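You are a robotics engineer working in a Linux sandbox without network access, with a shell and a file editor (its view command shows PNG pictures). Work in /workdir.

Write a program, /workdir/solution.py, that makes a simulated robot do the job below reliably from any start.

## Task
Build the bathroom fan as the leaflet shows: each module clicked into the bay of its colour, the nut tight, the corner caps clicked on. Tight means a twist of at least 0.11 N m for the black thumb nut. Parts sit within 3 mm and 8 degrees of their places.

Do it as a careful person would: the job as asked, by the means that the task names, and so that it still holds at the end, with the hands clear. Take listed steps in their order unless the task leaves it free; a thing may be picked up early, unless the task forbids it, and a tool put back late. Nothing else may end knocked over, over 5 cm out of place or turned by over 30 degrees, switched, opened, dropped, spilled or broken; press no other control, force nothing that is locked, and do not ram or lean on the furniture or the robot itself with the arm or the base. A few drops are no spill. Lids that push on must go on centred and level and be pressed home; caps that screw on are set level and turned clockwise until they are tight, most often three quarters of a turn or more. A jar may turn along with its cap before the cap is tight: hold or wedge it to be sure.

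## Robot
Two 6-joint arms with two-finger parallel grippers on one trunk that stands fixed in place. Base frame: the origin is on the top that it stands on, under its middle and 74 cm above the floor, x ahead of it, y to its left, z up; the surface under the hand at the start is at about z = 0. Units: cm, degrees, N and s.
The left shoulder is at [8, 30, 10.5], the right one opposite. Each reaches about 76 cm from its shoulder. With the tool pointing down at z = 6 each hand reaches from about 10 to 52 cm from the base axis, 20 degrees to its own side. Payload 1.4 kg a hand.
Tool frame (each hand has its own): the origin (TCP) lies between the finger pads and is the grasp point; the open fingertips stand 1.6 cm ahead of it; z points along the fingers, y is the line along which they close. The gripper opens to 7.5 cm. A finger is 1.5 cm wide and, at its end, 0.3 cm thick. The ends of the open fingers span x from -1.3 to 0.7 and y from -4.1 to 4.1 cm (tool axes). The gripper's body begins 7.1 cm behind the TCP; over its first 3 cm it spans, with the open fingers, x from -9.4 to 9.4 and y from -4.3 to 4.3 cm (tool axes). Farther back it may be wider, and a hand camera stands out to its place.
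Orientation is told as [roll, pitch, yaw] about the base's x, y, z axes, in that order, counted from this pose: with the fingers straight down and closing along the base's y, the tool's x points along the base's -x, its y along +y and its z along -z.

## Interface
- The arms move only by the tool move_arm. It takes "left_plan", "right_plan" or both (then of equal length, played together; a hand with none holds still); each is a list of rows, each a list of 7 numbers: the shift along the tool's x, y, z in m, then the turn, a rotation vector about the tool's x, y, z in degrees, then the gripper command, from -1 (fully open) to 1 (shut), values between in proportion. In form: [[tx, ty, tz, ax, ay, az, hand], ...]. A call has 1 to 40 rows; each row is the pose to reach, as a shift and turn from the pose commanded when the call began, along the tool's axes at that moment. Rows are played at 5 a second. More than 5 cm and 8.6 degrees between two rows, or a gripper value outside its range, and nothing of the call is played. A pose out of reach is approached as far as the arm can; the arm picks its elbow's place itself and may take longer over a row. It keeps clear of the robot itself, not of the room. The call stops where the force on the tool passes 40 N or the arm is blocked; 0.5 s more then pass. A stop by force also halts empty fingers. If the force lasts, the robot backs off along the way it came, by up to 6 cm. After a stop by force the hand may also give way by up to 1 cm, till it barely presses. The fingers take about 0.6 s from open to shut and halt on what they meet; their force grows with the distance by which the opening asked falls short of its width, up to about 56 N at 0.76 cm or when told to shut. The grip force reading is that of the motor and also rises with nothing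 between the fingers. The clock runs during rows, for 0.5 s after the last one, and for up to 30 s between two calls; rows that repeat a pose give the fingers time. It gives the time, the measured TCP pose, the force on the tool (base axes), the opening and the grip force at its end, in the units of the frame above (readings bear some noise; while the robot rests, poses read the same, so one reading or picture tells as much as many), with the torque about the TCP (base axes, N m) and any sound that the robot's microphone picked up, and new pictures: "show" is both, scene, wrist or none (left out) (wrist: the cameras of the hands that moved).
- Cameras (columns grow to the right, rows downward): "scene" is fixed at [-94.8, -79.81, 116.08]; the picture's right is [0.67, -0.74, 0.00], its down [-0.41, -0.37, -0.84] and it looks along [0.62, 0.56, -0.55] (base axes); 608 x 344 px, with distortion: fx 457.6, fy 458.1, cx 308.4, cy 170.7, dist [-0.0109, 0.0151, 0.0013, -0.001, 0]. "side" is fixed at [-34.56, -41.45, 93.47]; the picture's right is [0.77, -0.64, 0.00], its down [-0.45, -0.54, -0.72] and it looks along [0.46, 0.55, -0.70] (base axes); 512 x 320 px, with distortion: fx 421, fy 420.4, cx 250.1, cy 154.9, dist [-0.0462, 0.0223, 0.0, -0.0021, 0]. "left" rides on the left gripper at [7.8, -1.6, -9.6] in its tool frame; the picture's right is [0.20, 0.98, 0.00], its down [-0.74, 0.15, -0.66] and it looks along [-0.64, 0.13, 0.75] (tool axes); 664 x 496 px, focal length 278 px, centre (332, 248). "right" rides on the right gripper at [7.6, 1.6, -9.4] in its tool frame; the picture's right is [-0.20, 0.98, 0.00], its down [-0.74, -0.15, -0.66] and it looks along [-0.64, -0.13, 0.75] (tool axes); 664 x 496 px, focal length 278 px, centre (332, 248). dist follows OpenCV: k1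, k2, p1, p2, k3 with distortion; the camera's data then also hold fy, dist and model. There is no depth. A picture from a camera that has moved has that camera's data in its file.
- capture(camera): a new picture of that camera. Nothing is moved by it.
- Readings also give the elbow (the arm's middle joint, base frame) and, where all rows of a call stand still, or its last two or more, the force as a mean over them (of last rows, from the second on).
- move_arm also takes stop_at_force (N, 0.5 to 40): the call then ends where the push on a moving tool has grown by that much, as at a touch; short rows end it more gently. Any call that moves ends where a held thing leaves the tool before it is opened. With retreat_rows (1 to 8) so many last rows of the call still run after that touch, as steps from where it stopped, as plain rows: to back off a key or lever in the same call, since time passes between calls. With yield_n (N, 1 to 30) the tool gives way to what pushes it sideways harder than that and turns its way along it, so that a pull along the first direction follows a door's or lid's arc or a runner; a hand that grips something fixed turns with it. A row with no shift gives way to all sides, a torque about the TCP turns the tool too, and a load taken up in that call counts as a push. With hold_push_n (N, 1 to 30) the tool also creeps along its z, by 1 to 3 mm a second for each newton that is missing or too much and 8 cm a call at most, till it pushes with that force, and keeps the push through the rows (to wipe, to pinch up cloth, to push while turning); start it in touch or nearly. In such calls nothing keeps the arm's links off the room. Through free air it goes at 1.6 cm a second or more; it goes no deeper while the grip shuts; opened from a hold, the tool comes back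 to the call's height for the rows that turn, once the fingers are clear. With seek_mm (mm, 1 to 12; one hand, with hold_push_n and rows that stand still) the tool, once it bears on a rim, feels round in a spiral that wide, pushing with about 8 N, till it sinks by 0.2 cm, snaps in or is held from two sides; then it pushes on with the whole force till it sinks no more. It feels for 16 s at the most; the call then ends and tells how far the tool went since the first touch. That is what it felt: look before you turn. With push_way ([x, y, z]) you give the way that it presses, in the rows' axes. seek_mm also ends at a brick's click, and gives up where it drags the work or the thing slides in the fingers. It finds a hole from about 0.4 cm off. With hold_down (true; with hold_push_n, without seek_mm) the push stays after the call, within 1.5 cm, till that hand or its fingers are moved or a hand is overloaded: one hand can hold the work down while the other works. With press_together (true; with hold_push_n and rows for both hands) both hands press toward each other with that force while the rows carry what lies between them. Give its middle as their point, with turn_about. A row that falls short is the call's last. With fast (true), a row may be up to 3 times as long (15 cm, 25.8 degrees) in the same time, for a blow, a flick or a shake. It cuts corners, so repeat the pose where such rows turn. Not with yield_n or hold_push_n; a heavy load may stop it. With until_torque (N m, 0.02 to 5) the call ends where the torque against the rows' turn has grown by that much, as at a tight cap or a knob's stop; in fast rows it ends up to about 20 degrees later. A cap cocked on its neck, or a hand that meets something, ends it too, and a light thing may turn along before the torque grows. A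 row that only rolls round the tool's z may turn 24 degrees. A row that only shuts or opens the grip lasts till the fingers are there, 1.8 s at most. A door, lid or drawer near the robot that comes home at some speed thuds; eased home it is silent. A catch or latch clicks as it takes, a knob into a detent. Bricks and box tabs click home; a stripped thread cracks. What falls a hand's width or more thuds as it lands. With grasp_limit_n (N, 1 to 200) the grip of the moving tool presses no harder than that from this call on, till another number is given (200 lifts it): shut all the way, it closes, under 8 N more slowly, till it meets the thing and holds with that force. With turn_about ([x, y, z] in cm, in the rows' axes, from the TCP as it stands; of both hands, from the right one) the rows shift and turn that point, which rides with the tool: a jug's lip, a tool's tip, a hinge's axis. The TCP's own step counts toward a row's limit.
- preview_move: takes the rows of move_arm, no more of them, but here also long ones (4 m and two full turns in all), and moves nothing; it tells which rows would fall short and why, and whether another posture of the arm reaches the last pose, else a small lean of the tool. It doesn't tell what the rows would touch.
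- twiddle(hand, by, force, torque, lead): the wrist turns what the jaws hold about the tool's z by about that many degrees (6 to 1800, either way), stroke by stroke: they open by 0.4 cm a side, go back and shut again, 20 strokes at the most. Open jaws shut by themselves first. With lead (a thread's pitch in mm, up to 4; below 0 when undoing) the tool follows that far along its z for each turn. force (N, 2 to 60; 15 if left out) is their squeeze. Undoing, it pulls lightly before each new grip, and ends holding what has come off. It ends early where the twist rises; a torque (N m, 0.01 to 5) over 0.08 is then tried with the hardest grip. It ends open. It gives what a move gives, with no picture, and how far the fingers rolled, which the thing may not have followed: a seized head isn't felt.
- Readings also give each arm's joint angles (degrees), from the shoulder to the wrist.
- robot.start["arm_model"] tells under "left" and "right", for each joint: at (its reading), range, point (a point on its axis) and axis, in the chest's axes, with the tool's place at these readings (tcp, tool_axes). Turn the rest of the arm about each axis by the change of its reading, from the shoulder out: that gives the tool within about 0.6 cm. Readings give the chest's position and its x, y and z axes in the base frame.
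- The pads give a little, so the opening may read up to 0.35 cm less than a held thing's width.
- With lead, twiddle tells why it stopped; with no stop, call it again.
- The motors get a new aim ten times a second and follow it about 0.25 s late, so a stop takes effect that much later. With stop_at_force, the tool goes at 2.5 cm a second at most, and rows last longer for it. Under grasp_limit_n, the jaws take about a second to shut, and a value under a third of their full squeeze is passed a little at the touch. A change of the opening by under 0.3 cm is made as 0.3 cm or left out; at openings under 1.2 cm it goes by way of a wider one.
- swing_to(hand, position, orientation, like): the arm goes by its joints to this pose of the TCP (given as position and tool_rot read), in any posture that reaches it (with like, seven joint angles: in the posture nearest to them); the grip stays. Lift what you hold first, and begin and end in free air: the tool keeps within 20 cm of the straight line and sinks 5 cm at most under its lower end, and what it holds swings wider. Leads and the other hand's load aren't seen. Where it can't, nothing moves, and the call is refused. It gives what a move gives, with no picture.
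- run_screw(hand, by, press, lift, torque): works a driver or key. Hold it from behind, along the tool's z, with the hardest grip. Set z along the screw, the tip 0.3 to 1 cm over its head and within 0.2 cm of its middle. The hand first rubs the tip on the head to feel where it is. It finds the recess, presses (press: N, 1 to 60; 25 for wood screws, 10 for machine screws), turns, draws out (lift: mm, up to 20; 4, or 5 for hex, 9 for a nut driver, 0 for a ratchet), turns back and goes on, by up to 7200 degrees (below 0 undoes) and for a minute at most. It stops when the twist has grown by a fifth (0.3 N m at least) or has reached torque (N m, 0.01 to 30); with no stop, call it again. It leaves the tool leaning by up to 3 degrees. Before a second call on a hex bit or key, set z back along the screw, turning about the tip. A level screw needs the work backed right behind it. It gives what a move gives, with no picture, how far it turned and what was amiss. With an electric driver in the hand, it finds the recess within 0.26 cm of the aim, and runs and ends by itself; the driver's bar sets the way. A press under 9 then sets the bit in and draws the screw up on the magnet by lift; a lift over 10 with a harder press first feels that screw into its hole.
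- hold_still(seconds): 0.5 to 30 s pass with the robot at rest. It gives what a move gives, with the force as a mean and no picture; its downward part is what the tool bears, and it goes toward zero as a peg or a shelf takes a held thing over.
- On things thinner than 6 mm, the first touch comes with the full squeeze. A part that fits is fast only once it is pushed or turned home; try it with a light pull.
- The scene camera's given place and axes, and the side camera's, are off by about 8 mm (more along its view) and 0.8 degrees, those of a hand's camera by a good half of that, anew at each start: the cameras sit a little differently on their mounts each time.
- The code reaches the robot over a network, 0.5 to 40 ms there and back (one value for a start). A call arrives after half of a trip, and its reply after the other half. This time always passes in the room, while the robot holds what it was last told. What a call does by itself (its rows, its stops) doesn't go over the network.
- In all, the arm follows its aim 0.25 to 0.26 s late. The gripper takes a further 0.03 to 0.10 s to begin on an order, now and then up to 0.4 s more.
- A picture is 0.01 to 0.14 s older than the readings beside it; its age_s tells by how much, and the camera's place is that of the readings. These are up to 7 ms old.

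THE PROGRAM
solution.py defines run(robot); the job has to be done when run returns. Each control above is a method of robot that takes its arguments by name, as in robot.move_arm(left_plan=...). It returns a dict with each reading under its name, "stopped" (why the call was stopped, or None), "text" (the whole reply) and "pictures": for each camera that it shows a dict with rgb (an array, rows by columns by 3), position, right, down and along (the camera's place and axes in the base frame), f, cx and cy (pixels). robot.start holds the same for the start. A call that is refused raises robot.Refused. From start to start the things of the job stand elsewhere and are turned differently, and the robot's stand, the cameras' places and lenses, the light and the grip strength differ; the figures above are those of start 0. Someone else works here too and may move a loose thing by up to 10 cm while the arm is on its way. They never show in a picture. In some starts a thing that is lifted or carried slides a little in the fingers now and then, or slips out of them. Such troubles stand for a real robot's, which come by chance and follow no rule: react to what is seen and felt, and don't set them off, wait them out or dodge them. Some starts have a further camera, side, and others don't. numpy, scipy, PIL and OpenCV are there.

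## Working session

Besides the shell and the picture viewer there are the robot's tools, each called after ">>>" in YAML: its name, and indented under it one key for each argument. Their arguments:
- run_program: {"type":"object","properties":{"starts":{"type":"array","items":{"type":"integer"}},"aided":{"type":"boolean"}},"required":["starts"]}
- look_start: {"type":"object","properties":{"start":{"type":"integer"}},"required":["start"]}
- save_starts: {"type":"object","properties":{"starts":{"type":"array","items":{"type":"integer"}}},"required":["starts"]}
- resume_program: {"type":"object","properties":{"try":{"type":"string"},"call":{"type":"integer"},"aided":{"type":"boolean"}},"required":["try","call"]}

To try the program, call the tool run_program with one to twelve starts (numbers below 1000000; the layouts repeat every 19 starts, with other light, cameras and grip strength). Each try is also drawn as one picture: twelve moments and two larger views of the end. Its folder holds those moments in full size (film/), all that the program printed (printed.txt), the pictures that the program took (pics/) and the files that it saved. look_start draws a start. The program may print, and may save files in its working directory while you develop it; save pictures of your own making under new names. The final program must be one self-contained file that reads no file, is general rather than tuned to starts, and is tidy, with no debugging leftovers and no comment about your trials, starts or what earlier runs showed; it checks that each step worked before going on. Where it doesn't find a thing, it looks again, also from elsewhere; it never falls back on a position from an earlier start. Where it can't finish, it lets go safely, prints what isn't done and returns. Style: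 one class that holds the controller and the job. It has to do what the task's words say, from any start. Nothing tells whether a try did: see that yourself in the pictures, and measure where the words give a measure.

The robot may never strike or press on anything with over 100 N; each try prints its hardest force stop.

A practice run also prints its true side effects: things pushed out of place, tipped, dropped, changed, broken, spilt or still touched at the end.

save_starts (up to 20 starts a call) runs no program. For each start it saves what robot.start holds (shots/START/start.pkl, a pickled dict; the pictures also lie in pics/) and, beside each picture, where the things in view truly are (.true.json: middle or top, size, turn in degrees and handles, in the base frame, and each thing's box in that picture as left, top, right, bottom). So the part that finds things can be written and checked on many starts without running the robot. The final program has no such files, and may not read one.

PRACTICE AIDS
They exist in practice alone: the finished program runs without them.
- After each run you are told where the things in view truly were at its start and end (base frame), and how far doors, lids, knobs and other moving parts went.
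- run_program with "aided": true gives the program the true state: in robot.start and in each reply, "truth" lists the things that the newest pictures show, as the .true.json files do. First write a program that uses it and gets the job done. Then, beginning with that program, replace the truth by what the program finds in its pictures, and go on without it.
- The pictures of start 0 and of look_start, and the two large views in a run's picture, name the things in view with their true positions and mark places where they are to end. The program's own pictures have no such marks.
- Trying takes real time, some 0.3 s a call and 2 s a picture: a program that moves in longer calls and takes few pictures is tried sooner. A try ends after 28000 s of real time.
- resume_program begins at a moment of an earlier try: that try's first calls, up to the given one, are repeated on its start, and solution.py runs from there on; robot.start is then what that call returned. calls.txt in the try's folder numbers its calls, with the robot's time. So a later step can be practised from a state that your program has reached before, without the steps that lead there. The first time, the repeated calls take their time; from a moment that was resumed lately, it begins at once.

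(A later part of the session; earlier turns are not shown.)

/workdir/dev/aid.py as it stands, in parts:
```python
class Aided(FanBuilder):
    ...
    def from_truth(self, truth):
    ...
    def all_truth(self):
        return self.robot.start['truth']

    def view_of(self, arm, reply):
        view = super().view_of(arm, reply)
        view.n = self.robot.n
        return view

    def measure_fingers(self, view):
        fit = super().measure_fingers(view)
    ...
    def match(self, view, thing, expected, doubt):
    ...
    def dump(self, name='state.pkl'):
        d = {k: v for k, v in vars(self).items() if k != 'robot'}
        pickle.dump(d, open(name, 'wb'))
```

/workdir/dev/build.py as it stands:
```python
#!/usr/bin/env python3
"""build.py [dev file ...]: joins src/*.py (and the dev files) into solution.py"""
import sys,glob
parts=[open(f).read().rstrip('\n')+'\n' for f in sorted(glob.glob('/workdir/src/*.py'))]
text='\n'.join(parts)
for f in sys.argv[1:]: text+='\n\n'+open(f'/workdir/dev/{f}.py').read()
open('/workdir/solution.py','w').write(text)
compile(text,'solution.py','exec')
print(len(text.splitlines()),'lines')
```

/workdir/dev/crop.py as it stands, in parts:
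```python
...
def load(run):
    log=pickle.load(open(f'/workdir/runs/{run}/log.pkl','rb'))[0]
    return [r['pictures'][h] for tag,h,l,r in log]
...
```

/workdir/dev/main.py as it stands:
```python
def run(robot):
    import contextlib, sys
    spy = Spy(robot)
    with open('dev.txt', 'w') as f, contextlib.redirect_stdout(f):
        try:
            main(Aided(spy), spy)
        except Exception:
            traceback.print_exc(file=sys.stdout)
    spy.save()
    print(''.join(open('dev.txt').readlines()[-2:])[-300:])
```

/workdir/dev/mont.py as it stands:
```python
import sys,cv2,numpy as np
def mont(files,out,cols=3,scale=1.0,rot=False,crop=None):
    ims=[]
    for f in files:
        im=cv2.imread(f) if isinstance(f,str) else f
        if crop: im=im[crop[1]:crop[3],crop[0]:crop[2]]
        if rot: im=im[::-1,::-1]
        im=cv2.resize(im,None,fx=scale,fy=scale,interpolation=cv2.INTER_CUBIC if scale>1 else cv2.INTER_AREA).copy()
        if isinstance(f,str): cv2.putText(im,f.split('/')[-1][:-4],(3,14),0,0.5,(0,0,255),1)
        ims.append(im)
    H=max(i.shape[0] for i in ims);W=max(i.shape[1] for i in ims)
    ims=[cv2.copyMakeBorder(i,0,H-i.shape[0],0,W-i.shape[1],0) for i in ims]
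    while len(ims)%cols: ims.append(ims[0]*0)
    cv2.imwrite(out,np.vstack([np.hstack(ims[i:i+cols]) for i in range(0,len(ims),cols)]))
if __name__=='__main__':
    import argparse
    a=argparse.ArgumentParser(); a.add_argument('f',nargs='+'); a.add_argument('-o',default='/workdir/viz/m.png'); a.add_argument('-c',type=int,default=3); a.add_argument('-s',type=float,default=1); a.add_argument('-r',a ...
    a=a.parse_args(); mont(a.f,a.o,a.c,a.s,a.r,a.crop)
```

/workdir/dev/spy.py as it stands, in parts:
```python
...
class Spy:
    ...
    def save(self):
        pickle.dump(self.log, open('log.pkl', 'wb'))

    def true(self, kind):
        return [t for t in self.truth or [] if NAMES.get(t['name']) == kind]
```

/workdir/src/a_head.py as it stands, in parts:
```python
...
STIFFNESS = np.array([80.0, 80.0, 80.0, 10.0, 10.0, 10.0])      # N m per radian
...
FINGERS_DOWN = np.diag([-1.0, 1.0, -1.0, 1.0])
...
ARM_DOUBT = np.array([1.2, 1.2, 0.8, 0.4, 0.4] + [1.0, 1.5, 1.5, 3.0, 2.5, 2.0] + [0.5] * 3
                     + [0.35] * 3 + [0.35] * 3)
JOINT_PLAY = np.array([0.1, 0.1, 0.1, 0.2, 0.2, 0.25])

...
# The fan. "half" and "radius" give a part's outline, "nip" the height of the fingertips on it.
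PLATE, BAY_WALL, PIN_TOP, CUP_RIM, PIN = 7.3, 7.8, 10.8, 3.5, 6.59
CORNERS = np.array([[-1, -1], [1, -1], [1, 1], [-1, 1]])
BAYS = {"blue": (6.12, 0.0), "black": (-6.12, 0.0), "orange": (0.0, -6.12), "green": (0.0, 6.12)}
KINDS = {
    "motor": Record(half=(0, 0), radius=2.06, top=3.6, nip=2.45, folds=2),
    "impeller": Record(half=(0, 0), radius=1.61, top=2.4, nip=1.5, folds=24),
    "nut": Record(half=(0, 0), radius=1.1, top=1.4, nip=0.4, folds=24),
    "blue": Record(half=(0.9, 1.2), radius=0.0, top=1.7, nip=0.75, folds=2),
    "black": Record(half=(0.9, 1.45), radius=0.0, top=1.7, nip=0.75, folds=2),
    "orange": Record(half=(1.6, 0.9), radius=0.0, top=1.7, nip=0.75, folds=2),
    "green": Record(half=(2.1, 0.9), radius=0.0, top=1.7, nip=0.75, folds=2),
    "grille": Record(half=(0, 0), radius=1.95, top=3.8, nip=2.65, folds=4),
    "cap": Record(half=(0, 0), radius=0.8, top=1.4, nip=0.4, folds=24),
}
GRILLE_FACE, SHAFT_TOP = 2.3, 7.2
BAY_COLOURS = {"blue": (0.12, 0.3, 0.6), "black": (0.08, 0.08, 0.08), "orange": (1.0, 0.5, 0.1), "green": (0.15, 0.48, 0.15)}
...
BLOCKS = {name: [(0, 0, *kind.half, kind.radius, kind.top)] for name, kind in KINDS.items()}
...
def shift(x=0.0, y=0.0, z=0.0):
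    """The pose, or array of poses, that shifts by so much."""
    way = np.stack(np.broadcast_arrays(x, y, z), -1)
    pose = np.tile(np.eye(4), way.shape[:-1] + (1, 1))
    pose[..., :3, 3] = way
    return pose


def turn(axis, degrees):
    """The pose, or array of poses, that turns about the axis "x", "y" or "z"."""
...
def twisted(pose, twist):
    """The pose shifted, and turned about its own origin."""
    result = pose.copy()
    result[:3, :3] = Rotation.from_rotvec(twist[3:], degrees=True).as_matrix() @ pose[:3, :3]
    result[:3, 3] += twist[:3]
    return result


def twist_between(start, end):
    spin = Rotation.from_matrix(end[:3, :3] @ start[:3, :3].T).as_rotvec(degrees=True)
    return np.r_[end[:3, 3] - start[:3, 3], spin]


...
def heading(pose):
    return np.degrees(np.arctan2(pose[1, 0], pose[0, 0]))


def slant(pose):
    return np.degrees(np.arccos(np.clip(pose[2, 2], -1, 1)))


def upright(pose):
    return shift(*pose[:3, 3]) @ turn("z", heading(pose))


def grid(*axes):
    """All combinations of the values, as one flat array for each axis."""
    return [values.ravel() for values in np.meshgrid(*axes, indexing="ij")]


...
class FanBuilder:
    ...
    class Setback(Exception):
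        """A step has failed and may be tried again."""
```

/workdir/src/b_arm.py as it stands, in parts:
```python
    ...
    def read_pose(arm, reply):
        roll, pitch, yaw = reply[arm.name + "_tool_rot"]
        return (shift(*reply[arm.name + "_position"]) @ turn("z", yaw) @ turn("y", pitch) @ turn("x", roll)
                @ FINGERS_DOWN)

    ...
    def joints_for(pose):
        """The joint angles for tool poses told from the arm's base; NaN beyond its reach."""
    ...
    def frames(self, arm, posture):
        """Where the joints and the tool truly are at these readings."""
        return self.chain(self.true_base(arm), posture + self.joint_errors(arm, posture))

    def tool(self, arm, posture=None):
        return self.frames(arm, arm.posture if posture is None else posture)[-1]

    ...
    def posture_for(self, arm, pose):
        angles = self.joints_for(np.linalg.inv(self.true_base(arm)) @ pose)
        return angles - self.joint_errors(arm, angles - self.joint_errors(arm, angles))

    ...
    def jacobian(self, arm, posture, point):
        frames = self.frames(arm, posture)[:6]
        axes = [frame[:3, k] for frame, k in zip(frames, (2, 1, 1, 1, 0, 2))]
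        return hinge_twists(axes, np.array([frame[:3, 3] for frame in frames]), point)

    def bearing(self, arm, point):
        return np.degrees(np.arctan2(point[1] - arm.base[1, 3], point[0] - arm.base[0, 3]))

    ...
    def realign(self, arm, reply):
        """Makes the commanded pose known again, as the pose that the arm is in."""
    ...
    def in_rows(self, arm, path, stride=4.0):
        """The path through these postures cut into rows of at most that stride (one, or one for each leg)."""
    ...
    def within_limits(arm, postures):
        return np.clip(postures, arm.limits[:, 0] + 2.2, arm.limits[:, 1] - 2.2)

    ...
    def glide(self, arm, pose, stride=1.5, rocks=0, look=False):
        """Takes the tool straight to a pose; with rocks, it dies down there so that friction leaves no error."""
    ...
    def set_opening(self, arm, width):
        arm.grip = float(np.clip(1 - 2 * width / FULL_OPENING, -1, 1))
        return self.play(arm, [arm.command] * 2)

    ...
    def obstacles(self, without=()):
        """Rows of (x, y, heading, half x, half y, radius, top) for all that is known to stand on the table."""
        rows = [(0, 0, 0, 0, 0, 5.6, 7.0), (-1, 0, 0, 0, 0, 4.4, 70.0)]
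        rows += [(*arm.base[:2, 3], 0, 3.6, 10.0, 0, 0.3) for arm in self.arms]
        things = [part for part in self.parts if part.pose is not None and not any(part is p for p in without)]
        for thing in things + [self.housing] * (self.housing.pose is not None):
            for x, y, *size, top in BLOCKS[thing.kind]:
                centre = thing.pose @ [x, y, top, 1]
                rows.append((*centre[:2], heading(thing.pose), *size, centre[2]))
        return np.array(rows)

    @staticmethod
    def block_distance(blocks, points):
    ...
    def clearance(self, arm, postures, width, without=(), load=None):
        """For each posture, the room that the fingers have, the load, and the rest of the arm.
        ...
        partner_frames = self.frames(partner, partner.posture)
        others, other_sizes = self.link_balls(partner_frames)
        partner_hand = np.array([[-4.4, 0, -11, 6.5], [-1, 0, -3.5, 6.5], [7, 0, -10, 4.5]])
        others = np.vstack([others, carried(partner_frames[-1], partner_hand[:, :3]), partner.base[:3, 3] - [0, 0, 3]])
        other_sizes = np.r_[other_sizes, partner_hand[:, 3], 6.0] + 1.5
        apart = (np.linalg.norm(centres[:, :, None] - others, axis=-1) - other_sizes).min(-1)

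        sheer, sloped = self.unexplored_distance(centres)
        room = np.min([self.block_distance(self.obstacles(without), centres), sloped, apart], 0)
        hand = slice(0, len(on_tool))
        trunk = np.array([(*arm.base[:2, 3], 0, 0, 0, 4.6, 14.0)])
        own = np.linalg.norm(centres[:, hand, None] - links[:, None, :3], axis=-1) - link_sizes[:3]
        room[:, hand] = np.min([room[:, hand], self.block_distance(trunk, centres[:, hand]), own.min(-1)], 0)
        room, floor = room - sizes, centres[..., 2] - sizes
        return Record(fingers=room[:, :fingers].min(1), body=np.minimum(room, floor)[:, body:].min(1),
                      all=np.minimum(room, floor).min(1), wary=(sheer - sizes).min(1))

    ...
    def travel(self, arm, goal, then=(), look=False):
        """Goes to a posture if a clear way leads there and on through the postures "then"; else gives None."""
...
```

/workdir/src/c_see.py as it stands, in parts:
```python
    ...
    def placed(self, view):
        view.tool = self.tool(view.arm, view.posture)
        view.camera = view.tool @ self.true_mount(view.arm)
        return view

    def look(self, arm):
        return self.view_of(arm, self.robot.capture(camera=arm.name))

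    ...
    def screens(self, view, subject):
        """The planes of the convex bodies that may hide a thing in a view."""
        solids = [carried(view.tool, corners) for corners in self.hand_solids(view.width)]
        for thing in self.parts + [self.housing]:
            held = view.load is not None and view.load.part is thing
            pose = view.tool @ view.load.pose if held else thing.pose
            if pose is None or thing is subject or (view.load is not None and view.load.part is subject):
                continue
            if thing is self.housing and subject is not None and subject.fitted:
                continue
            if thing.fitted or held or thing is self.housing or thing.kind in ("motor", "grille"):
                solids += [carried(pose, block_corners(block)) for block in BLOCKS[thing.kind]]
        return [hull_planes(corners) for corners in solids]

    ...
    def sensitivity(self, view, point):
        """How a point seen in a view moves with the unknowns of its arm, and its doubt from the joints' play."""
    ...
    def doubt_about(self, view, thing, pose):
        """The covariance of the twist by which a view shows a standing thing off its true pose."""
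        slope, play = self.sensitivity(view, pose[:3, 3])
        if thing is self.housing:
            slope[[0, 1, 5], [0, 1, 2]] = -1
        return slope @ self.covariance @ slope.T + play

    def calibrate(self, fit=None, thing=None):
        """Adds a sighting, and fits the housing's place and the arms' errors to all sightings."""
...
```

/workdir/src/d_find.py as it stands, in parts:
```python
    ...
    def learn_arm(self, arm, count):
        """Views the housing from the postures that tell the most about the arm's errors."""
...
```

```bash
cd /workdir; cat > dev/load.py <<'E'
import sys,pickle,glob,numpy as np,importlib.util,types
sys.path.insert(0,'/workdir/dev')
def module(*dev):
    text='\n'.join(open(f).read() for f in sorted(glob.glob('/workdir/src/*.py')))
    for f in dev: text+='\n\n'+open(f'/workdir/dev/{f}.py').read()
    open('/tmp/sol_mod.py','w').write(text)
    spec=importlib.util.spec_from_file_location('sol_mod','/tmp/sol_mod.py'); m=importlib.util.module_from_spec(spec); sys.modules['sol_mod']=m; spec.loader.exec_module(m); return m
def state(m,run,cls='Aided'):
    b=object.__new__(getattr(m,cls)); vars(b).update(pickle.load(open(f'/workdir/runs/{run}/state.pkl','rb'))); return b
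def log(run): return pickle.load(open(f'/workdir/runs/{run}/log.pkl','rb'))
E
cat > dev/res.py <<'E'
from load import *
m=module('spy','aid'); globals().update({k:v for k,v in vars(m).items() if not k.startswith('__')})
from load import log
def feats(b,s,lg):
    q=s.view.posture; arm=s.view.arm
    fr=b.frames(arm,q); axes=[f[:3,k] for f,k in zip(fr[:6],(2,1,1,1,0,2))]
    com=(fr[-1]@[-3.5,0,-9,1])[:3]
    g=[np.cross(com-f[:3,3],[0,0,-1])@a/10 for f,a in zip(fr[:6],axes)]
    return q,np.array(g)
for run in sys.argv[1:]:
    b=state(m,run); arm=b.arms[0]; lg=log(run)
    # last direction of travel and lag
    info={}
    prev=None
    for name,kw,r in lg:
        if name=='move_arm' or name=='start':
            q=b.joints_for(np.linalg.inv(arm.base)@b.read_pose(arm,r))
            if name=='move_arm':
                plan=np.array(kw['left_plan']); 
            info[tuple(q.round(4))]=r
    S=[];E=[];N=[];Q=[];G=[];J=[];T=[]
    for s in b.sightings:
        pose=b.placed(s.view).camera@s.relative
        slope,play=b.sensitivity(s.view,pose[:3,3]); slope[[0,1,5],[0,1,2]]=-1
        S.append(slope[:,:23]);E.append(twist_between(pose,b.housing.pose));N.append(s.noise+np.diag([.02]*3+[.05]*3)**2)
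        q,g=feats(b,s,lg);Q.append(q);G.append(g);J.append(b.jacobian(arm,q,pose[:3,3]))
        r=info[tuple(q.round(4))]; Jt=b.jacobian(arm,q,b.tool(arm,q)[:3,3]); Jt=np.vstack([np.degrees(Jt[:3])/100,Jt[3:]])
        T.append(Jt.T@np.r_[r['left_force'],r['left_ft_torque']])
    S,E,N,Q,G,J,T=map(np.array,(S,E,N,Q,G,J,T))
    def fit(extra,sd,tag):
        A=S if extra is None else np.concatenate([S,extra],2)
        pr=np.r_[[1e-3]*3,ARM_DOUBT**-2,np.array(sd,float)**-2]; pr[17:20]=1/.05**2
        W=np.linalg.inv(N); H=np.einsum('nia,nij,njb->ab',A,W,A)+np.diag(pr); x=np.linalg.solve(H,np.einsum('nia,nij,nj->a',A,W,E))
        R=E-A@x; print(f'{tag:14s} chi2/n %.2f'%(np.einsum('ni,nij,nj',R,W,R)/R.size),'rms',np.sqrt((R**2).mean(0)),x[23:]); return R
    print(run,len(S),b.estimate[:23]); print('now',np.sqrt((E**2).mean(0)))
    R=fit(None,[],'base')
    fit(J*(Q-Q.mean(0))[:,None]/100,[3]*6,'scale/100')
    fit((J*G[:,None])[:,:,3:],[3]*3,'gravity')
    fit((J*np.tanh(G*10)[:,None])[:,:,3:],[3]*3,'grav sign')
    fit(J*np.tanh(T/[.3,.3,.3,.05,.05,.05])[:,None],[3]*6,'torque sign')
    dq=np.sign(np.diff(Q,axis=0,prepend=Q[:1]))
    fit(J*dq[:,None],[3]*6,'direction')
    fit(np.concatenate([J*np.sin(np.radians(Q))[:,None],J*np.cos(np.radians(Q))[:,None]],2),[2]*12,'sin cos')
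    fit(np.concatenate([J*(Q-Q.mean(0))[:,None]/100,(J*G[:,None])[:,:,3:],(J*np.tanh(G*10)[:,None])[:,:,3:]],2),[3]*12,'all')
    JR=np.array([np.linalg.lstsq(np.linalg.cholesky(np.linalg.inv(n)).T@j,np.linalg.cholesky(np.linalg.inv(n)).T@r,rcond=None)[0] for j,r,n in zip(J,R,N)])
    print('joint-space resid sd',JR.std(0))
E
cd dev; python3 res.py 010_start0 010_start1
```

```text
010_start0 38 [ 24.97  25.   -89.9   -0.     0.    -0.64   0.16  -1.24  -0.14   0.86  -0.11   4.01   0.33  -0.88  -0.03  -0.06   0.27   0.61  -0.11  -0.16  -0.16  -0.43   0.16]
now [0.08 0.1  0.04 0.14 0.12 0.15]
base           chi2/n 3.21 rms [0.05 0.07 0.06 0.15 0.11 0.15] []
scale/100      chi2/n 2.10 rms [0.04 0.06 0.04 0.09 0.07 0.13] [-0.33  0.67 -0.55 -0.87 -1.3  -0.08]
gravity        chi2/n 2.51 rms [0.04 0.06 0.06 0.1  0.07 0.14] [0.11 0.97 0.95]
grav sign      chi2/n 2.39 rms [0.04 0.06 0.05 0.09 0.08 0.14] [0.12 0.2  0.14]
torque sign    chi2/n 3.03 rms [0.05 0.07 0.06 0.16 0.12 0.14] [ 0.03  0.03  0.01  0.    0.04 -0.02]
direction      chi2/n 1.75 rms [0.05 0.04 0.05 0.13 0.11 0.09] [-0.16  0.02 -0.02 -0.01 -0.06 -0.06]
sin cos        chi2/n 2.00 rms [0.03 0.06 0.04 0.09 0.07 0.13] [-0.19  0.36  0.24  2.15 -0.78 -0.06 -0.01 -0.2   0.28  1.32  0.26 -0.  ]
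all            chi2/n 1.83 rms [0.03 0.05 0.03 0.08 0.07 0.13] [-0.33  0.2  -0.46 -1.11 -1.92 -0.05 -0.72 -0.85 -1.11  0.12  0.1   0.22]
joint-space resid sd [0.27 0.15 0.2  0.15 0.22 0.25]
010_start1 38 [ 27.48  25.07 -89.84  -0.    -0.    -0.25   0.    -0.2    0.01  -0.07  -0.43  -1.78   0.62   1.02   0.06   0.02   0.13   0.48   0.38  -0.27   0.24   0.09  -0.05]
now [0.07 0.11 0.04 0.16 0.09 0.16]
base           chi2/n 3.12 rms [0.06 0.07 0.05 0.16 0.1  0.16] []
scale/100      chi2/n 2.17 rms [0.04 0.06 0.04 0.1  0.07 0.14] [-0.36 -0.11 -0.55 -0.41 -0.99 -0.08]
gravity        chi2/n 2.65 rms [0.05 0.07 0.05 0.11 0.09 0.17] [0.24 0.74 1.37]
grav sign      chi2/n 2.69 rms [0.05 0.07 0.05 0.11 0.09 0.16] [0.09 0.11 0.17]
torque sign    chi2/n 2.50 rms [0.05 0.06 0.05 0.16 0.09 0.13] [ 0.13 -0.01  0.04 -0.01  0.01  0.02]
direction      chi2/n 1.80 rms [0.05 0.05 0.05 0.14 0.09 0.08] [-0.14  0.01 -0.03 -0.01 -0.05 -0.06]
sin cos        chi2/n 2.05 rms [0.04 0.06 0.04 0.09 0.07 0.14] [-0.24 -0.58 -0.24  3.01 -0.56 -0.07 -0.01  0.75  0.38  1.18 -0.2  -0.04]
all            chi2/n 2.13 rms [0.04 0.06 0.04 0.1  0.07 0.14] [-0.36 -0.23 -0.51 -0.64 -0.64 -0.09  0.01  0.25  0.04  0.07  0.01 -0.03]
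joint-space resid sd [0.25 0.17 0.17 0.14 0.21 0.21]
```

```bash
cd /workdir; python3 - <<'E'
p='/workdir/src/a_head.py'
s=open(p).read()
s=s.replace("JOINT_PLAY = np.array([0.1, 0.1, 0.1, 0.2, 0.2, 0.25])","JOINT_PLAY = np.array([0.17, 0.1, 0.12, 0.18, 0.22, 0.22])")
a=s.index('KINDS = {'); b=s.index('GRILLE_FACE, SHAFT_TOP')
s=s[:a]+'''KINDS = {
    "motor": Record(half=(0, 0), radius=2.06, top=3.6, nip=2.5, folds=2, entry=3.5, seat=1.3),
    "impeller": Record(half=(0, 0), radius=1.61, top=2.4, nip=1.5, folds=24, entry=8.5, seat=5.2),
    "nut": Record(half=(0, 0), radius=1.1, top=1.4, nip=0.4, folds=24, entry=8.5, seat=7.6),
    "blue": Record(half=(0.9, 1.2), radius=0.0, top=1.7, nip=0.75, folds=2, entry=7.8, seat=7.3),
    "black": Record(half=(0.9, 1.45), radius=0.0, top=1.7, nip=0.75, folds=2, entry=7.8, seat=7.3),
    "orange": Record(half=(1.6, 0.9), radius=0.0, top=1.7, nip=0.75, folds=2, entry=7.8, seat=7.3),
    "green": Record(half=(2.1, 0.9), radius=0.0, top=1.7, nip=0.75, folds=2, entry=7.8, seat=7.3),
    "grille": Record(half=(0, 0), radius=1.95, top=3.8, nip=2.65, folds=4, entry=8.8, seat=7.3),
    "cap": Record(half=(0, 0), radius=0.8, top=1.4, nip=0.4, folds=24, entry=10.8, seat=9.6),
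}
'''+s[b:]
open(p,'w').write(s)
E
cat > src/e_job.py <<'E'
    # ------------------------------------------------------------------ choosing grasps

    @staticmethod
    def grasps(kind):
        """The tool's poses in a part's own frame from which it can be gripped, their tilts and its widths."""
        shape = KINDS[kind]
        yaw, tilt = grid(np.arange(0, 360, 15 if shape.radius else 90), np.arange(-10, 36, 5))
        height = shape.nip + 0.55 * np.cos(np.radians(tilt)) + 0.65 * np.abs(np.sin(np.radians(tilt)))
        poses = shift(z=height) @ turn("z", yaw) @ turn("y", -tilt) @ FINGERS_DOWN @ shift(z=-1.0)
        return poses, tilt, 2 * shape.radius + 2 * np.abs(poses[:, :2, 1]) @ shape.half

    def awkwardness(self, arm, poses, width, heights, part):
        """What it costs to work at these poses and so far above them; infinite where it can't be done."""
        postures = self.posture_for(arm, poses)
        leeway = np.min([self.leeway(arm, self.posture_for(arm, shift(z=z) @ poses)) for z in (0, *heights)], 0)
        cost = np.full(len(poses), np.inf)
        for opening in np.unique(width):
            ok = (leeway > 2.5) & (width == opening)
            if ok.any():
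                room = self.clearance(arm, postures[ok], opening, [part])
                cost[ok] = (np.maximum(9 - leeway[ok], 0) * 0.6 + np.abs(postures[ok, 5]) / 90
                            + np.maximum(0.5 - room.fingers, 0) * 12 + np.maximum(1.5 - room.body, 0) * 5
                            + np.clip(2 - room.wary, 0, 12) * 0.3
                            + np.where((room.fingers < -0.05) | (room.body < 0.2), np.inf, 0))
        return cost

    def carries(self, arm, part, goal, folds):
        """The ways in which an arm can take a part from where it is to a goal, the best first."""
        shape = KINDS[part.kind]
        poses, tilts, widths = self.grasps(part.kind)
        picking = self.awkwardness(arm, part.pose @ poses, widths + 1.4, [1.5], part) + np.abs(tilts) / 6
        picking += 0.5 * (widths - widths.min())
        usable = np.flatnonzero(np.isfinite(picking))
        ways = []
        for seat in goal @ turn("z", np.arange(folds) * 360 / folds) if len(usable) else []:
            rise = (shape.entry - shape.seat) * (goal[2, 3] > 0.5) + 0.6
            costs = picking[usable] + self.awkwardness(arm, seat @ poses[usable], widths[usable] + 0.8, [rise], part)
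            ways += [Record(arm=arm, grasp=poses[k], width=widths[k], goal=seat, cost=cost)
                     for k, cost in zip(usable, costs) if np.isfinite(cost)]
        return sorted(ways, key=lambda way: way.cost)

    def above(self, arm, pose, height):
        """The pose raised by so much, and tilted forward if the arm can't get there otherwise."""
        raised = shift(z=height) @ pose
        sideways = turn("z", self.bearing(arm, pose[:3, 3]))[:3, 1]
        for tilt in range(0, 60, 2):
            result = twisted(raised, np.r_[0, 0, 0, -tilt * sideways])
            if self.leeway(arm, self.posture_for(arm, result)) > 2.5:
                return result
        raise self.Setback("a pose is out of reach")

    # ------------------------------------------------------------------ picking up

    def sight_part(self, view, part, slack):
        """Looks for a loose part within about so far of where it was, and gives the fit or None."""
        doubt = self.sensitivity(view, part.pose[:3, 3])
        doubt = doubt[0] @ self.covariance @ doubt[0].T + doubt[1]
        doubt = np.diag(np.r_[slack ** 2, slack ** 2, np.diag(doubt)[2:5], (12 * slack) ** 2])
        fit = self.match(view, part, shift(z=-part.pose[2, 3]) @ upright(part.pose), doubt)
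        if fit is None or fit.quality < 0.6:
            return None
        relative = np.linalg.solve(view.camera, fit.pose)
        self.calibrate(fit, part)
        part.pose = upright(self.placed(view).camera @ relative)
        return fit

    def sight_load(self, view, slack):
        """Finds how the held part sits in the fingers; gives the fit, or None if it isn't seen there."""
        load = view.arm.load
        axes = np.kron(np.eye(2), view.tool[:3, :3])
        play = np.diag([slack, 0.3 * slack, slack, 3 * slack, 15 * slack, 3 * slack]) ** 2
        doubt = axes @ (load.spread + play) @ axes.T
        fit = self.match(view, load.part, view.tool @ load.pose, doubt)
        if fit is None or fit.quality < 0.55:
            return None
        load.pose, load.spread = np.linalg.solve(view.tool, fit.pose), axes.T @ fit.spread @ axes
        return fit

    def pick(self, part, way):
        arm = way.arm
        hover = self.above(arm, part.pose @ way.grasp, max(4.0, BLOCKS[part.kind][-1][-1] - KINDS[part.kind].nip))
        below = self.posture_for(arm, part.pose @ way.grasp)
        reply = self.travel(arm, self.posture_for(arm, hover), then=[below], look=True)
        if reply is None:
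            return False
        if not self.sight_part(self.view_of(arm, reply), part, 0.6):
            raise self.Setback("the part is gone")
        self.set_opening(arm, way.width + 1.6)
        self.glide(arm, shift(z=1.2) @ part.pose @ way.grasp)
        for _ in range(3):
            reply = self.glide(arm, part.pose @ way.grasp, rocks=8, look=True)
            fit = self.sight_part(self.view_of(arm, reply), part, 0.3)
            if not fit:
                raise self.Setback("the part is gone")
            miss = np.linalg.solve(part.pose @ way.grasp, self.tool(arm))[:3, 3]
            if (np.abs(miss) < [0.15, 0.25, 0.15]).all():
                break
        held = np.linalg.solve(self.tool(arm), part.pose)
        held[:3, 3] -= [0, (held @ [0, 0, KINDS[part.kind].nip + 0.5, 1])[1], 0]
        axes = np.kron(np.eye(2), self.tool(arm)[:3, :3])
        self.set_opening(arm, 0)
        arm.load = Record(part=part, pose=held, width=arm.width,
                          spread=axes.T @ fit.spread @ axes + np.diag([0.03, 0.08, 0.03, 0.5, 0.5, 2.0]) ** 2)
        reply = self.glide(arm, self.above(arm, self.tool(arm), 3.0), look=True)
        if abs(arm.width - way.width + 0.15) > 0.35 or not self.sight_load(self.view_of(arm, reply), 0.03):
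            raise self.Setback("the grasp failed")
        part.pose = None
        return True

    # ------------------------------------------------------------------ putting in

    def push(self, arm, pose, force, rocks=0, look=False):
        """Bears straight down on what stops the tool at that pose, with about that force."""
        posture = self.posture_for(arm, pose)
        point = (pose @ arm.load.pose)[:3, 3] if arm.load else pose[:3, 3] + 1.5 * pose[:3, 2]
        torques = np.degrees(self.jacobian(arm, posture, point)[2]) / 100 * -force
        goal = posture + arm.trim + np.degrees(torques / STIFFNESS)
        rows = self.in_rows(arm, [arm.command, goal], 0.35)
        quiver = self.quiver(arm, posture, point)
        rows = [row + quiver * 0.6 * (-1) ** k * bool(rocks) for k, row in enumerate(rows)]
        rows += [goal + quiver * 1.2 * (1 - k / rocks) * (-1) ** k for k in range(rocks)] + [goal]
        return self.play(arm, self.within_limits(arm, np.array(rows)), look)

    def aim(self, view, goal):
        """The goal's pose as this view shows it, with the held part measured anew."""
        if not self.sight_load(view, 0.03) and not self.sight_load(view, 0.3):
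            raise self.Setback("the part is no longer in the fingers")
        fit = self.match(view, self.housing, self.housing.pose, self.doubt_about(view, self.housing, self.housing.pose))
        if fit is None or fit.quality < 0.5:
            return self.housing.pose @ goal
        return fit.pose @ goal

    def line_up(self, arm, seat, height):
        """Holds the part just over its seat, and gives the seat's pose as it is seen from there."""
        target = self.housing.pose @ seat
        for attempt in range(6):
            lift = height + (1.0 if attempt == 0 else 0)
            reply = self.glide(arm, target @ shift(z=lift) @ np.linalg.inv(arm.load.pose), rocks=10, look=True)
            target = self.aim(self.view_of(arm, reply), seat)
            miss = np.linalg.solve(target, self.tool(arm) @ arm.load.pose)
            self.note("miss", miss[:3, 3], twist_between(np.eye(4), miss)[3:])
            if attempt and np.hypot(*miss[:2, 3]) < 0.06:
                break
        return target
E
cat >> dev/aid.py <<'E'

    def note(self, *a):
        print('#%d' % self.robot.n, *a)

    def tell(self, kind, tag=''):
        for t in self.robot.true(kind):
            print('   TRUE', tag, kind, t['centre'], 'yaw', t['yaw'], 'tilt', t['tilt'], 'z', t['foot_top_z'])

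    def release(self, arm, width):
        part = arm.load.part
        part.pose = self.tool(arm) @ arm.load.pose
        self.set_opening(arm, width + 0.8)
        arm.load = None
        self.glide(arm, self.above(arm, self.tool(arm), 4.0))
E
cat > dev/ex8.py <<'E'
def prepare(b, spy):
    b.from_truth(b.all_truth())
    arm = b.arms[0]
    for a in b.arms:
        b.realign(a, spy.start)
    true_h = b.housing.pose
    b.learn_arm(arm, 7)
    b.to_est = b.housing.pose @ np.linalg.inv(true_h)
    for p in b.parts:
        p.pose = b.to_est @ p.pose
    return arm


def put(b, arm, part, seat, forces=(8, 15, 22, 30), offset=(0, 0, 0)):
    shape = KINDS[part.kind]
    t0 = time.process_time()
    ways = b.carries(arm, part, b.housing.pose @ seat, shape.folds if shape.folds < 24 else 12)
    print('=====', part.kind, len(ways), 'ways', '%.1fs' % (time.process_time() - t0), [round(w.cost, 1) for w in ways[:4]], 'tilt %.0f' % (180 - slant(ways[0].grasp)))
    way = next(w for w in ways[:5] if b.pick(part, w))
    print('held', arm.width, 'vs plan', twist_between(np.linalg.inv(way.grasp), arm.load.pose), 'sd', np.sqrt(np.diag(arm.load.spread)))
    seat = np.linalg.solve(b.housing.pose, way.goal)
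    seat = upright(seat) @ shift(*offset[:2]) @ turn('z', offset[2])
    rise = shape.entry - shape.seat
    hover = b.above(arm, b.housing.pose @ seat @ np.linalg.inv(arm.load.pose), rise + 3)
    assert b.travel(arm, b.posture_for(arm, hover))
    target = b.line_up(arm, seat, rise + 0.35)
    pose = target @ np.linalg.inv(arm.load.pose)
    b.tell(part.kind, 'lined up')
    for force in (2,) + tuple(forces):
        r = b.push(arm, pose, force, rocks=6, look=True)
        here = np.linalg.solve(target, b.tool(arm) @ arm.load.pose)
        print('force', force, 'read', r[arm.name + '_force'], 'at', twist_between(np.eye(4), here), 'click', r['clicked'])
        b.tell(part.kind)
        if r['clicked']:
            break
    b.push(arm, b.tool(arm), 0)
    b.release(arm, way.width)
    part.fitted, part.seat = True, seat
    b.look(arm); b.tell(part.kind, 'left')


def main(b, spy):
    arm = prepare(b, spy)
    for part in b.parts[:2]:
        put(b, arm, part, shift(z=KINDS[part.kind].seat))
    for part in b.parts[3:7]:
        put(b, arm, part, shift(*BAYS[part.kind], PLATE))
E
python3 dev/build.py spy aid main ex8
```

```text
1297 lines
```

>>> run_program:
  starts: [0]
  aided: true

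```text
start 0: the program ran to its end; ended at 26 s after 19 calls; force stops 0; side effects: none; picture: runs/011_start0/film.png
truly, at the start (base frame, cm): fan motor middle [15.5, 42.9, 3.6], turned 175.0 degrees; grey impeller middle [20.5, 63.3, 1.2], turned 104.0 degrees; fan grille middle [32.7, 47.2, 1.9], turned -83.0 degrees; green timer module middle [18.1, -9.2, 0.9], turned -92.0 degrees; orange terminal block middle [30.6, 6.7, 0.9], turned 16.0 degrees; black capacitor middle [11.6, 6.5, 0.9], turned -110.0 degrees; blue damp sensor middle [29.2, -12.7, 0.9], turned -71.0 degrees; black thumb nut middle [7.8, 16.1, 0.7], turned 176.0 degrees; grey corner cap middle [18.1, 6.4, 0.7], turned -106.0 degrees; grey corner cap middle [26.0, 1.7, 0.7], turned 71.0 degrees; grey corner cap middle [30.5, 2.7, 0.7], turned -82.0 degrees; grey corner cap middle [28.5, 11.9, 0.7], turned 161.0 degrees; fan carton middle [52.0, -27.0, 8.5], turned -99.0 degrees; fan housing middle [26.5, 25.0, 5.9], turned -90.0 degrees; leaflet middle [57.6, 18.7, 13.3], turned -103.0 degrees
truly, at the end (base frame, cm): grey impeller middle [20.5, 63.3, 1.2], turned 104.0 degrees; fan grille middle [32.7, 47.2, 1.9], turned -83.0 degrees; green timer module middle [18.1, -9.2, 0.9], turned -92.0 degrees; orange terminal block middle [30.6, 6.7, 0.9], turned 16.0 degrees; black capacitor middle [11.6, 6.5, 0.9], turned -110.0 degrees; blue damp sensor middle [29.2, -12.7, 0.9], turned -71.0 degrees; black thumb nut middle [7.8, 16.1, 0.7], turned 176.0 degrees; grey corner cap middle [18.1, 6.4, 0.7], turned -106.0 degrees; grey corner cap middle [26.0, 1.7, 0.7], turned 71.0 degrees; grey corner cap middle [30.5, 2.7, 0.7], turned -82.0 degrees; grey corner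 cap middle [28.5, 11.9, 0.7], turned 161.0 degrees; fan carton middle [52.0, -27.0, 8.5], turned -99.0 degrees; fan housing middle [26.5, 25.0, 5.9], turned -90.0 degrees; leaflet middle [57.6, 18.7, 13.3], turned -103.0 degrees
                                                                                                                                                        ~~~~^^^
IndexError: list index out of range
```

```bash
cd /workdir; cat > dev/last.sh <<'E'
#!/bin/bash
ls -d /workdir/runs/* | tail -1
E
chmod +x dev/last.sh; sed -n '/=====/,$p' $(dev/last.sh)/dev.txt | cut -c1-230 | head -90
```

```text
    print('=====', part.kind, len(ways), 'ways', '%.1fs' % (time.process_time() - t0), [round(w.cost, 1) for w in ways[:4]], 'tilt %.0f' % (180 - slant(ways[0].grasp)))
                                                                                                                                                        ~~~~^^^
IndexError: list index out of range
```

```bash
cd /workdir; python3 - <<'E'
p='/workdir/src/b_arm.py'
s=open(p).read()
s=s.replace('''        things = [part for part in self.parts if part.pose is not None and not any(part is p for p in without)]
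        for thing in things + [self.housing] * (self.housing.pose is not None):
            for x, y, *size, top in BLOCKS[thing.kind]:
                centre = thing.pose @ [x, y, top, 1]
                rows.append((*centre[:2], heading(thing.pose), *size, centre[2]))
        return np.array(rows)
''','''        for thing in self.parts + [self.housing]:
            if thing.pose is not None and not any(thing is other for other in without):
                for x, y, *size, top in BLOCKS[thing.kind]:
                    centre = thing.pose @ [x, y, top, 1]
                    rows.append((*centre[:2], heading(thing.pose), *size, centre[2]))
        return np.array(rows)
''')
s=s.replace('''        room = np.min([self.block_distance(self.obstacles(without), centres), sloped, apart], 0)
''','''        room = np.min([self.block_distance(self.obstacles(without), centres), sloped, apart], 0)
        if self.housing.pose is not None:
            in_well = WELL - np.linalg.norm(centres[..., :2] - self.housing.pose[:2, 3], axis=-1)
            inside = (in_well > 0) & (centres[..., 2] < PLATE + 1)
            room[inside] = np.hypot(in_well, np.maximum(centres[..., 2] - PLATE, 0))[inside]
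''')
open(p,'w').write(s)
p='/workdir/src/a_head.py'
s=open(p).read()
s=s.replace("PLATE, BAY_WALL, PIN_TOP, CUP_RIM, PIN = 7.3, 7.8, 10.8, 3.5, 6.59","PLATE, WELL, BAY_WALL, PIN_TOP, CUP_RIM, PIN = 7.3, 4.6, 7.8, 10.8, 3.5, 6.59")
open(p,'w').write(s)
E
cat > dev/go.sh <<'E'
#!/bin/bash
cd /workdir; python3 dev/build.py spy aid main "$@"
E
chmod +x dev/go.sh; dev/go.sh ex8
cat > dev/t1.py <<'E'
from load import *
m=module('spy','aid'); globals().update({k:v for k,v in vars(m).items() if not k.startswith('__')})
b=state(m,'010_start0'); arm=b.arms[0]
for p in b.parts: p.pose=shift(-1.5,0,0)@p.pose
for part in b.parts:
    k=part.kind; shape=KINDS[k]
    seat=shift(*BAYS.get(k,(PIN,PIN) if k=='cap' else (0,0)),shape.seat)
    t0=time.time(); ways=b.carries(arm,part,b.housing.pose@seat,min(shape.folds,12))
    poses,tilts,widths=b.grasps(k); pk=b.awkwardness(arm, part.pose @ poses, widths + 1.4, [1.5], part)
    print(k,len(ways),np.isfinite(pk).sum(),'%.1fs'%(time.time()-t0),[(round(w.cost,1),round(180-slant(w.grasp))) for w in ways[:3]])
E
cd dev; python3 t1.py
```

```text
1301 lines
motor 156 112 0.1s [(np.float64(1.3), 5), (np.float64(1.8), 5), (np.float64(1.9), 5)]
impeller 1134 152 0.2s [(np.float64(0.1), 0), (np.float64(0.2), 0), (np.float64(0.2), 0)]
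nut 716 92 0.1s [(np.float64(0.3), 0), (np.float64(0.3), 0), (np.float64(0.4), 0)]
blue 4 4 0.0s [(np.float64(2.9), 10), (np.float64(6.7), 30), (np.float64(7.0), 35)]
black 21 15 0.0s [(np.float64(1.1), 0), (np.float64(1.6), 5), (np.float64(1.8), 5)]
orange 30 20 0.0s [(np.float64(1.2), 0), (np.float64(1.2), 0), (np.float64(1.7), 0)]
green 35 27 0.0s [(np.float64(0.9), 0), (np.float64(1.2), 0), (np.float64(1.7), 5)]
grille 362 145 0.1s [(np.float64(0.4), 0), (np.float64(0.4), 0), (np.float64(0.4), 0)]
cap 891 118 0.1s [(np.float64(0.1), 0), (np.float64(0.1), 0), (np.float64(0.2), 0)]
cap 1064 143 0.2s [(np.float64(0.1), 0), (np.float64(0.2), 0), (np.float64(0.3), 0)]
cap 1028 137 0.2s [(np.float64(0.1), 0), (np.float64(0.2), 0), (np.float64(0.3), 0)]
cap 339 45 0.1s [(np.float64(0.4), 0), (np.float64(0.6), 0), (np.float64(0.7), 0)]
```

>>> run_program:
  starts: [0]
  aided: true

```text
start 0: the program ran to its end; ended at 30 s after 21 calls; force stops 0; side effects: none; picture: runs/012_start0/film.png
truly, at the start (base frame, cm): fan motor middle [15.5, 42.9, 3.6], turned 175.0 degrees; grey impeller middle [20.5, 63.3, 1.2], turned 104.0 degrees; fan grille middle [32.7, 47.2, 1.9], turned -83.0 degrees; green timer module middle [18.1, -9.2, 0.9], turned -92.0 degrees; orange terminal block middle [30.6, 6.7, 0.9], turned 16.0 degrees; black capacitor middle [11.6, 6.5, 0.9], turned -110.0 degrees; blue damp sensor middle [29.2, -12.7, 0.9], turned -71.0 degrees; black thumb nut middle [7.8, 16.1, 0.7], turned 176.0 degrees; grey corner cap middle [18.1, 6.4, 0.7], turned -106.0 degrees; grey corner cap middle [26.0, 1.7, 0.7], turned 71.0 degrees; grey corner cap middle [30.5, 2.7, 0.7], turned -82.0 degrees; grey corner cap middle [28.5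, 11.9, 0.7], turned 161.0 degrees; fan carton middle [52.0, -27.0, 8.5], turned -99.0 degrees; fan housing middle [26.5, 25.0, 5.9], turned -90.0 degrees; leaflet middle [57.6, 18.7, 13.3], turned -103.0 degrees
truly, at the end (base frame, cm): fan motor middle [15.5, 42.9, 3.6], turned 175.0 degrees; grey impeller middle [20.5, 63.3, 1.2], turned 104.0 degrees; fan grille middle [32.7, 47.2, 1.9], turned -83.0 degrees; green timer module middle [18.1, -9.2, 0.9], turned -92.0 degrees; orange terminal block middle [30.6, 6.7, 0.9], turned 16.0 degrees; black capacitor middle [11.6, 6.5, 0.9], turned -110.0 degrees; blue damp sensor middle [29.2, -12.7, 0.9], turned -71.0 degrees; black thumb nut middle [7.8, 16.1, 0.7], turned 176.0 degrees; grey corner cap middle [18.1, 6.4, 0.7], turned -106.0 degrees; grey corner cap middle [26.0, 1.7, 0.7], turned 71.0 degrees; grey corner cap middle [30.5, 2.7, 0.7], turned -82.0 degrees; grey corner cap middle [28.5, 11.9, 0.7], turned 161.0 degrees; fan carton middle [52.0, -27.0, 8.5], turned -99.0 degrees; fan housing middle [26.5, 25.0, 5.9], turned -90.0 degrees
    raise self.Setback("the part is gone")
<run_path>.FanBuilder.Setback: the part is gone
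```

```bash
cd /workdir; sed -n '/=====/,$p' $(dev/last.sh)/dev.txt | sed 's/ pose \[[^]]*\]//; s/ [0-9.]*s$//' | cut -c1-200 | head -70
```

```text
===== motor 156 ways 0.0s [np.float64(1.3), np.float64(1.8), np.float64(1.9), np.float64(1.9)] tilt 5
#21 t=30 motor q 0.57 n 39 share 1.00 175.2 off [-0.03  0.05 -0.12  0.   -0.11  0.06] sd [0.02 0.03 0.04 0.25 0.24 7.2 ]
Traceback (most recent call last):
  File "solution.py", line 1248, in run
    main(Aided(spy), spy)
    ~~~~^^^^^^^^^^^^^^^^^
  File "solution.py", line 1299, in main
    put(b, arm, part, shift(z=KINDS[part.kind].seat))
    ~~~^^^^^^^^^^^^^^^^^^^^^^^^^^^^^^^^^^^^^^^^^^^^^^
  File "solution.py", line 1273, in put
    way = next(w for w in ways[:5] if b.pick(part, w))
  File "solution.py", line 1273, in <genexpr>
    way = next(w for w in ways[:5] if b.pick(part, w))
                                      ~~~~~~^^^^^^^^^
  File "solution.py", line 1061, in pick
    raise self.Setback("the part is gone")
<run_path>.FanBuilder.Setback: the part is gone
```

```bash
cd /workdir; python3 - <<'E'
import cv2,sys
sys.path.insert(0,'dev')
from mont import mont
a=cv2.imread('runs/012_start0/f021_motor.jpg'); im=cv2.imread('runs/012_start0/pics/021_left.png')[::-1,::-1]
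c=im[230:470,200:440]; c=cv2.resize((255*(c/255.)**0.6).astype('uint8'),None,fx=2.6,fy=2.6,interpolation=cv2.INTER_CUBIC)
mont([a,c],'viz/m.png',2)
E
```

```text
[ WARN:0@0.011] global loadsave.cpp:275 findDecoder imread_('runs/012_start0/pics/021_left.png'): can't open/read file: check file path/integrity
Traceback (most recent call last):
  File "<stdin>", line 4, in <module>
TypeError: 'NoneType' object is not subscriptable
```

View /workdir/viz/m.png

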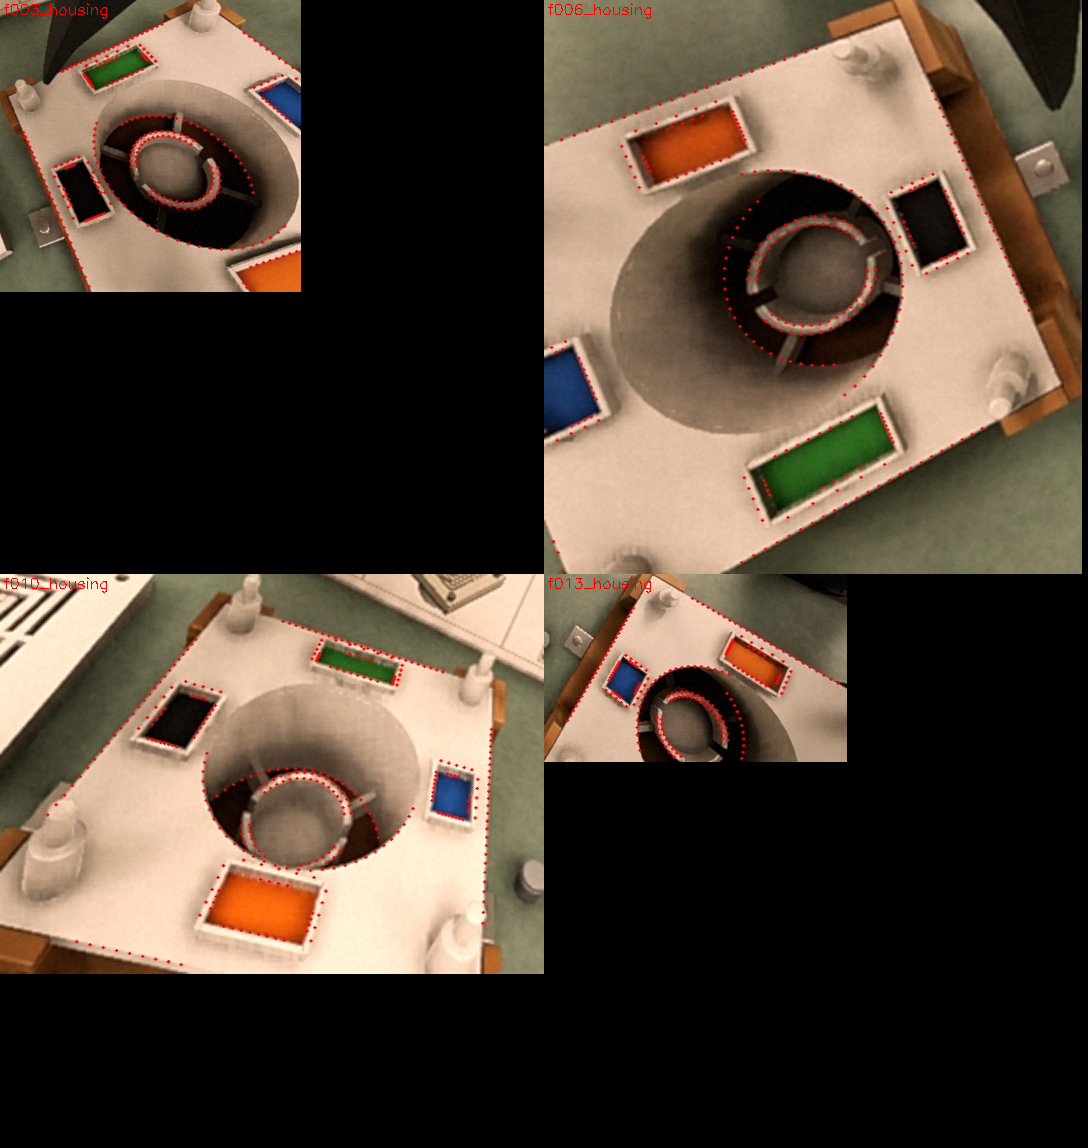

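```bash
cd /workdir; tail -4 runs/012_start0/calls.txt; ls runs/012_start0/pics | tail -4;  python3 - <<'E'
import cv2,sys,glob
sys.path.insert(0,'dev')
from mont import mont
a=cv2.imread('runs/012_start0/f021_motor.jpg'); im=cv2.imread(sorted(glob.glob('runs/012_start0/pics/*_left.png'))[-1])[::-1,::-1]
c=im[230:470,200:440]; c=cv2.resize((255*(c/255.)**0.6).astype('uint8'),None,fx=2.6,fy=2.6,interpolation=cv2.INTER_CUBIC)
mont([a,c],'viz/m.png',2)
E
```

```text
18 25.0 s preview_move
19 25.9 s move_arm
20 26.1 s preview_move
21 30.4 s move_arm
023_left.json
023_left.png
025_left.json
025_left.png
```

View /workdir/viz/m.png

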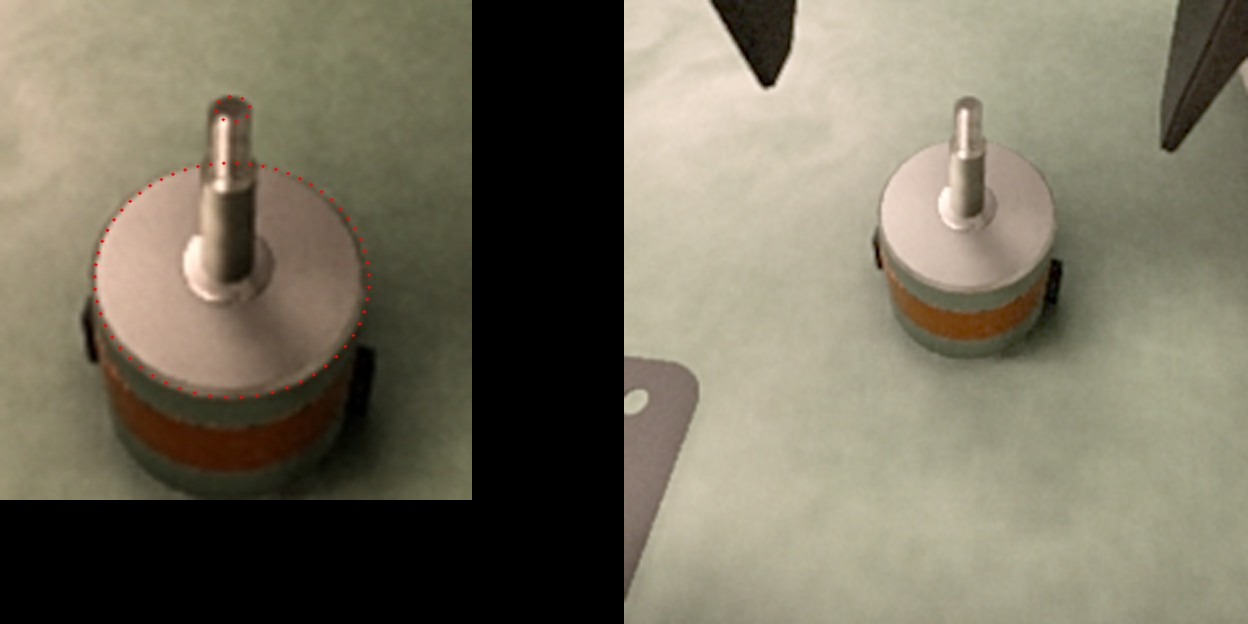

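```bash
cd /workdir; python3 - <<'E'
p='/workdir/dev/aid.py'
s=open(p).read()
s=s.replace('''        view.n = self.robot.n
''','''        view.n = self.robot.n
        view.truth = reply.get('truth')
        self.kept = getattr(self, 'kept', []) + [Record(**{**vars(view), 'image': view.image.astype(np.uint8), 'load': view.load and Record(**vars(view.load)), 'tag': getattr(self, 'tag', None)})]
''')
open(p,'w').write(s)
p='/workdir/dev/main.py'
s=open(p).read()
s=s.replace('''            main(Aided(spy), spy)
''','''            b = Aided(spy)
            main(b, spy)
''').replace("    spy.save()\n","    spy.save()\n    b.dump()\n").replace("[-2:])[-300:]","[-1:])[-200:]")
open(p,'w').write(s)
s=open('/workdir/dev/ex8.py').read()
open('/workdir/dev/prep.py','w').write(s[:s.index('def main(')])
open('/workdir/dev/ex8.py','w').write(s[s.index('def main('):])
E
cat > dev/ex9.py <<'E'
def main(b, spy):
    arm = prepare(b, spy)
    rng = np.random.default_rng(0)
    for part in b.parts[:10]:
        poses, tilts, widths = b.grasps(part.kind)
        high = shift(z=4.5 if part.kind == 'motor' else 1.5 if part.kind in ('impeller', 'grille') else 2.0)
        cost = b.awkwardness(arm, high @ part.pose @ poses, 7.5 + 0 * widths, [1.0], None)
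        ok = np.flatnonzero(cost < 6)
        chosen = rng.permutation(ok)[:{'motor': 12, 'impeller': 6}.get(part.kind, 4)]
        chosen = sorted(chosen, key=lambda k: b.posture_for(arm, part.pose @ poses[k])[5])
        for k in chosen:
            b.tag = part
            r = b.travel(arm, b.posture_for(arm, high @ part.pose @ poses[k]), look=True)
            if r: b.view_of(arm, r)
    print('done')
E
dev/go.sh prep ex9
```

```text
1316 lines
```

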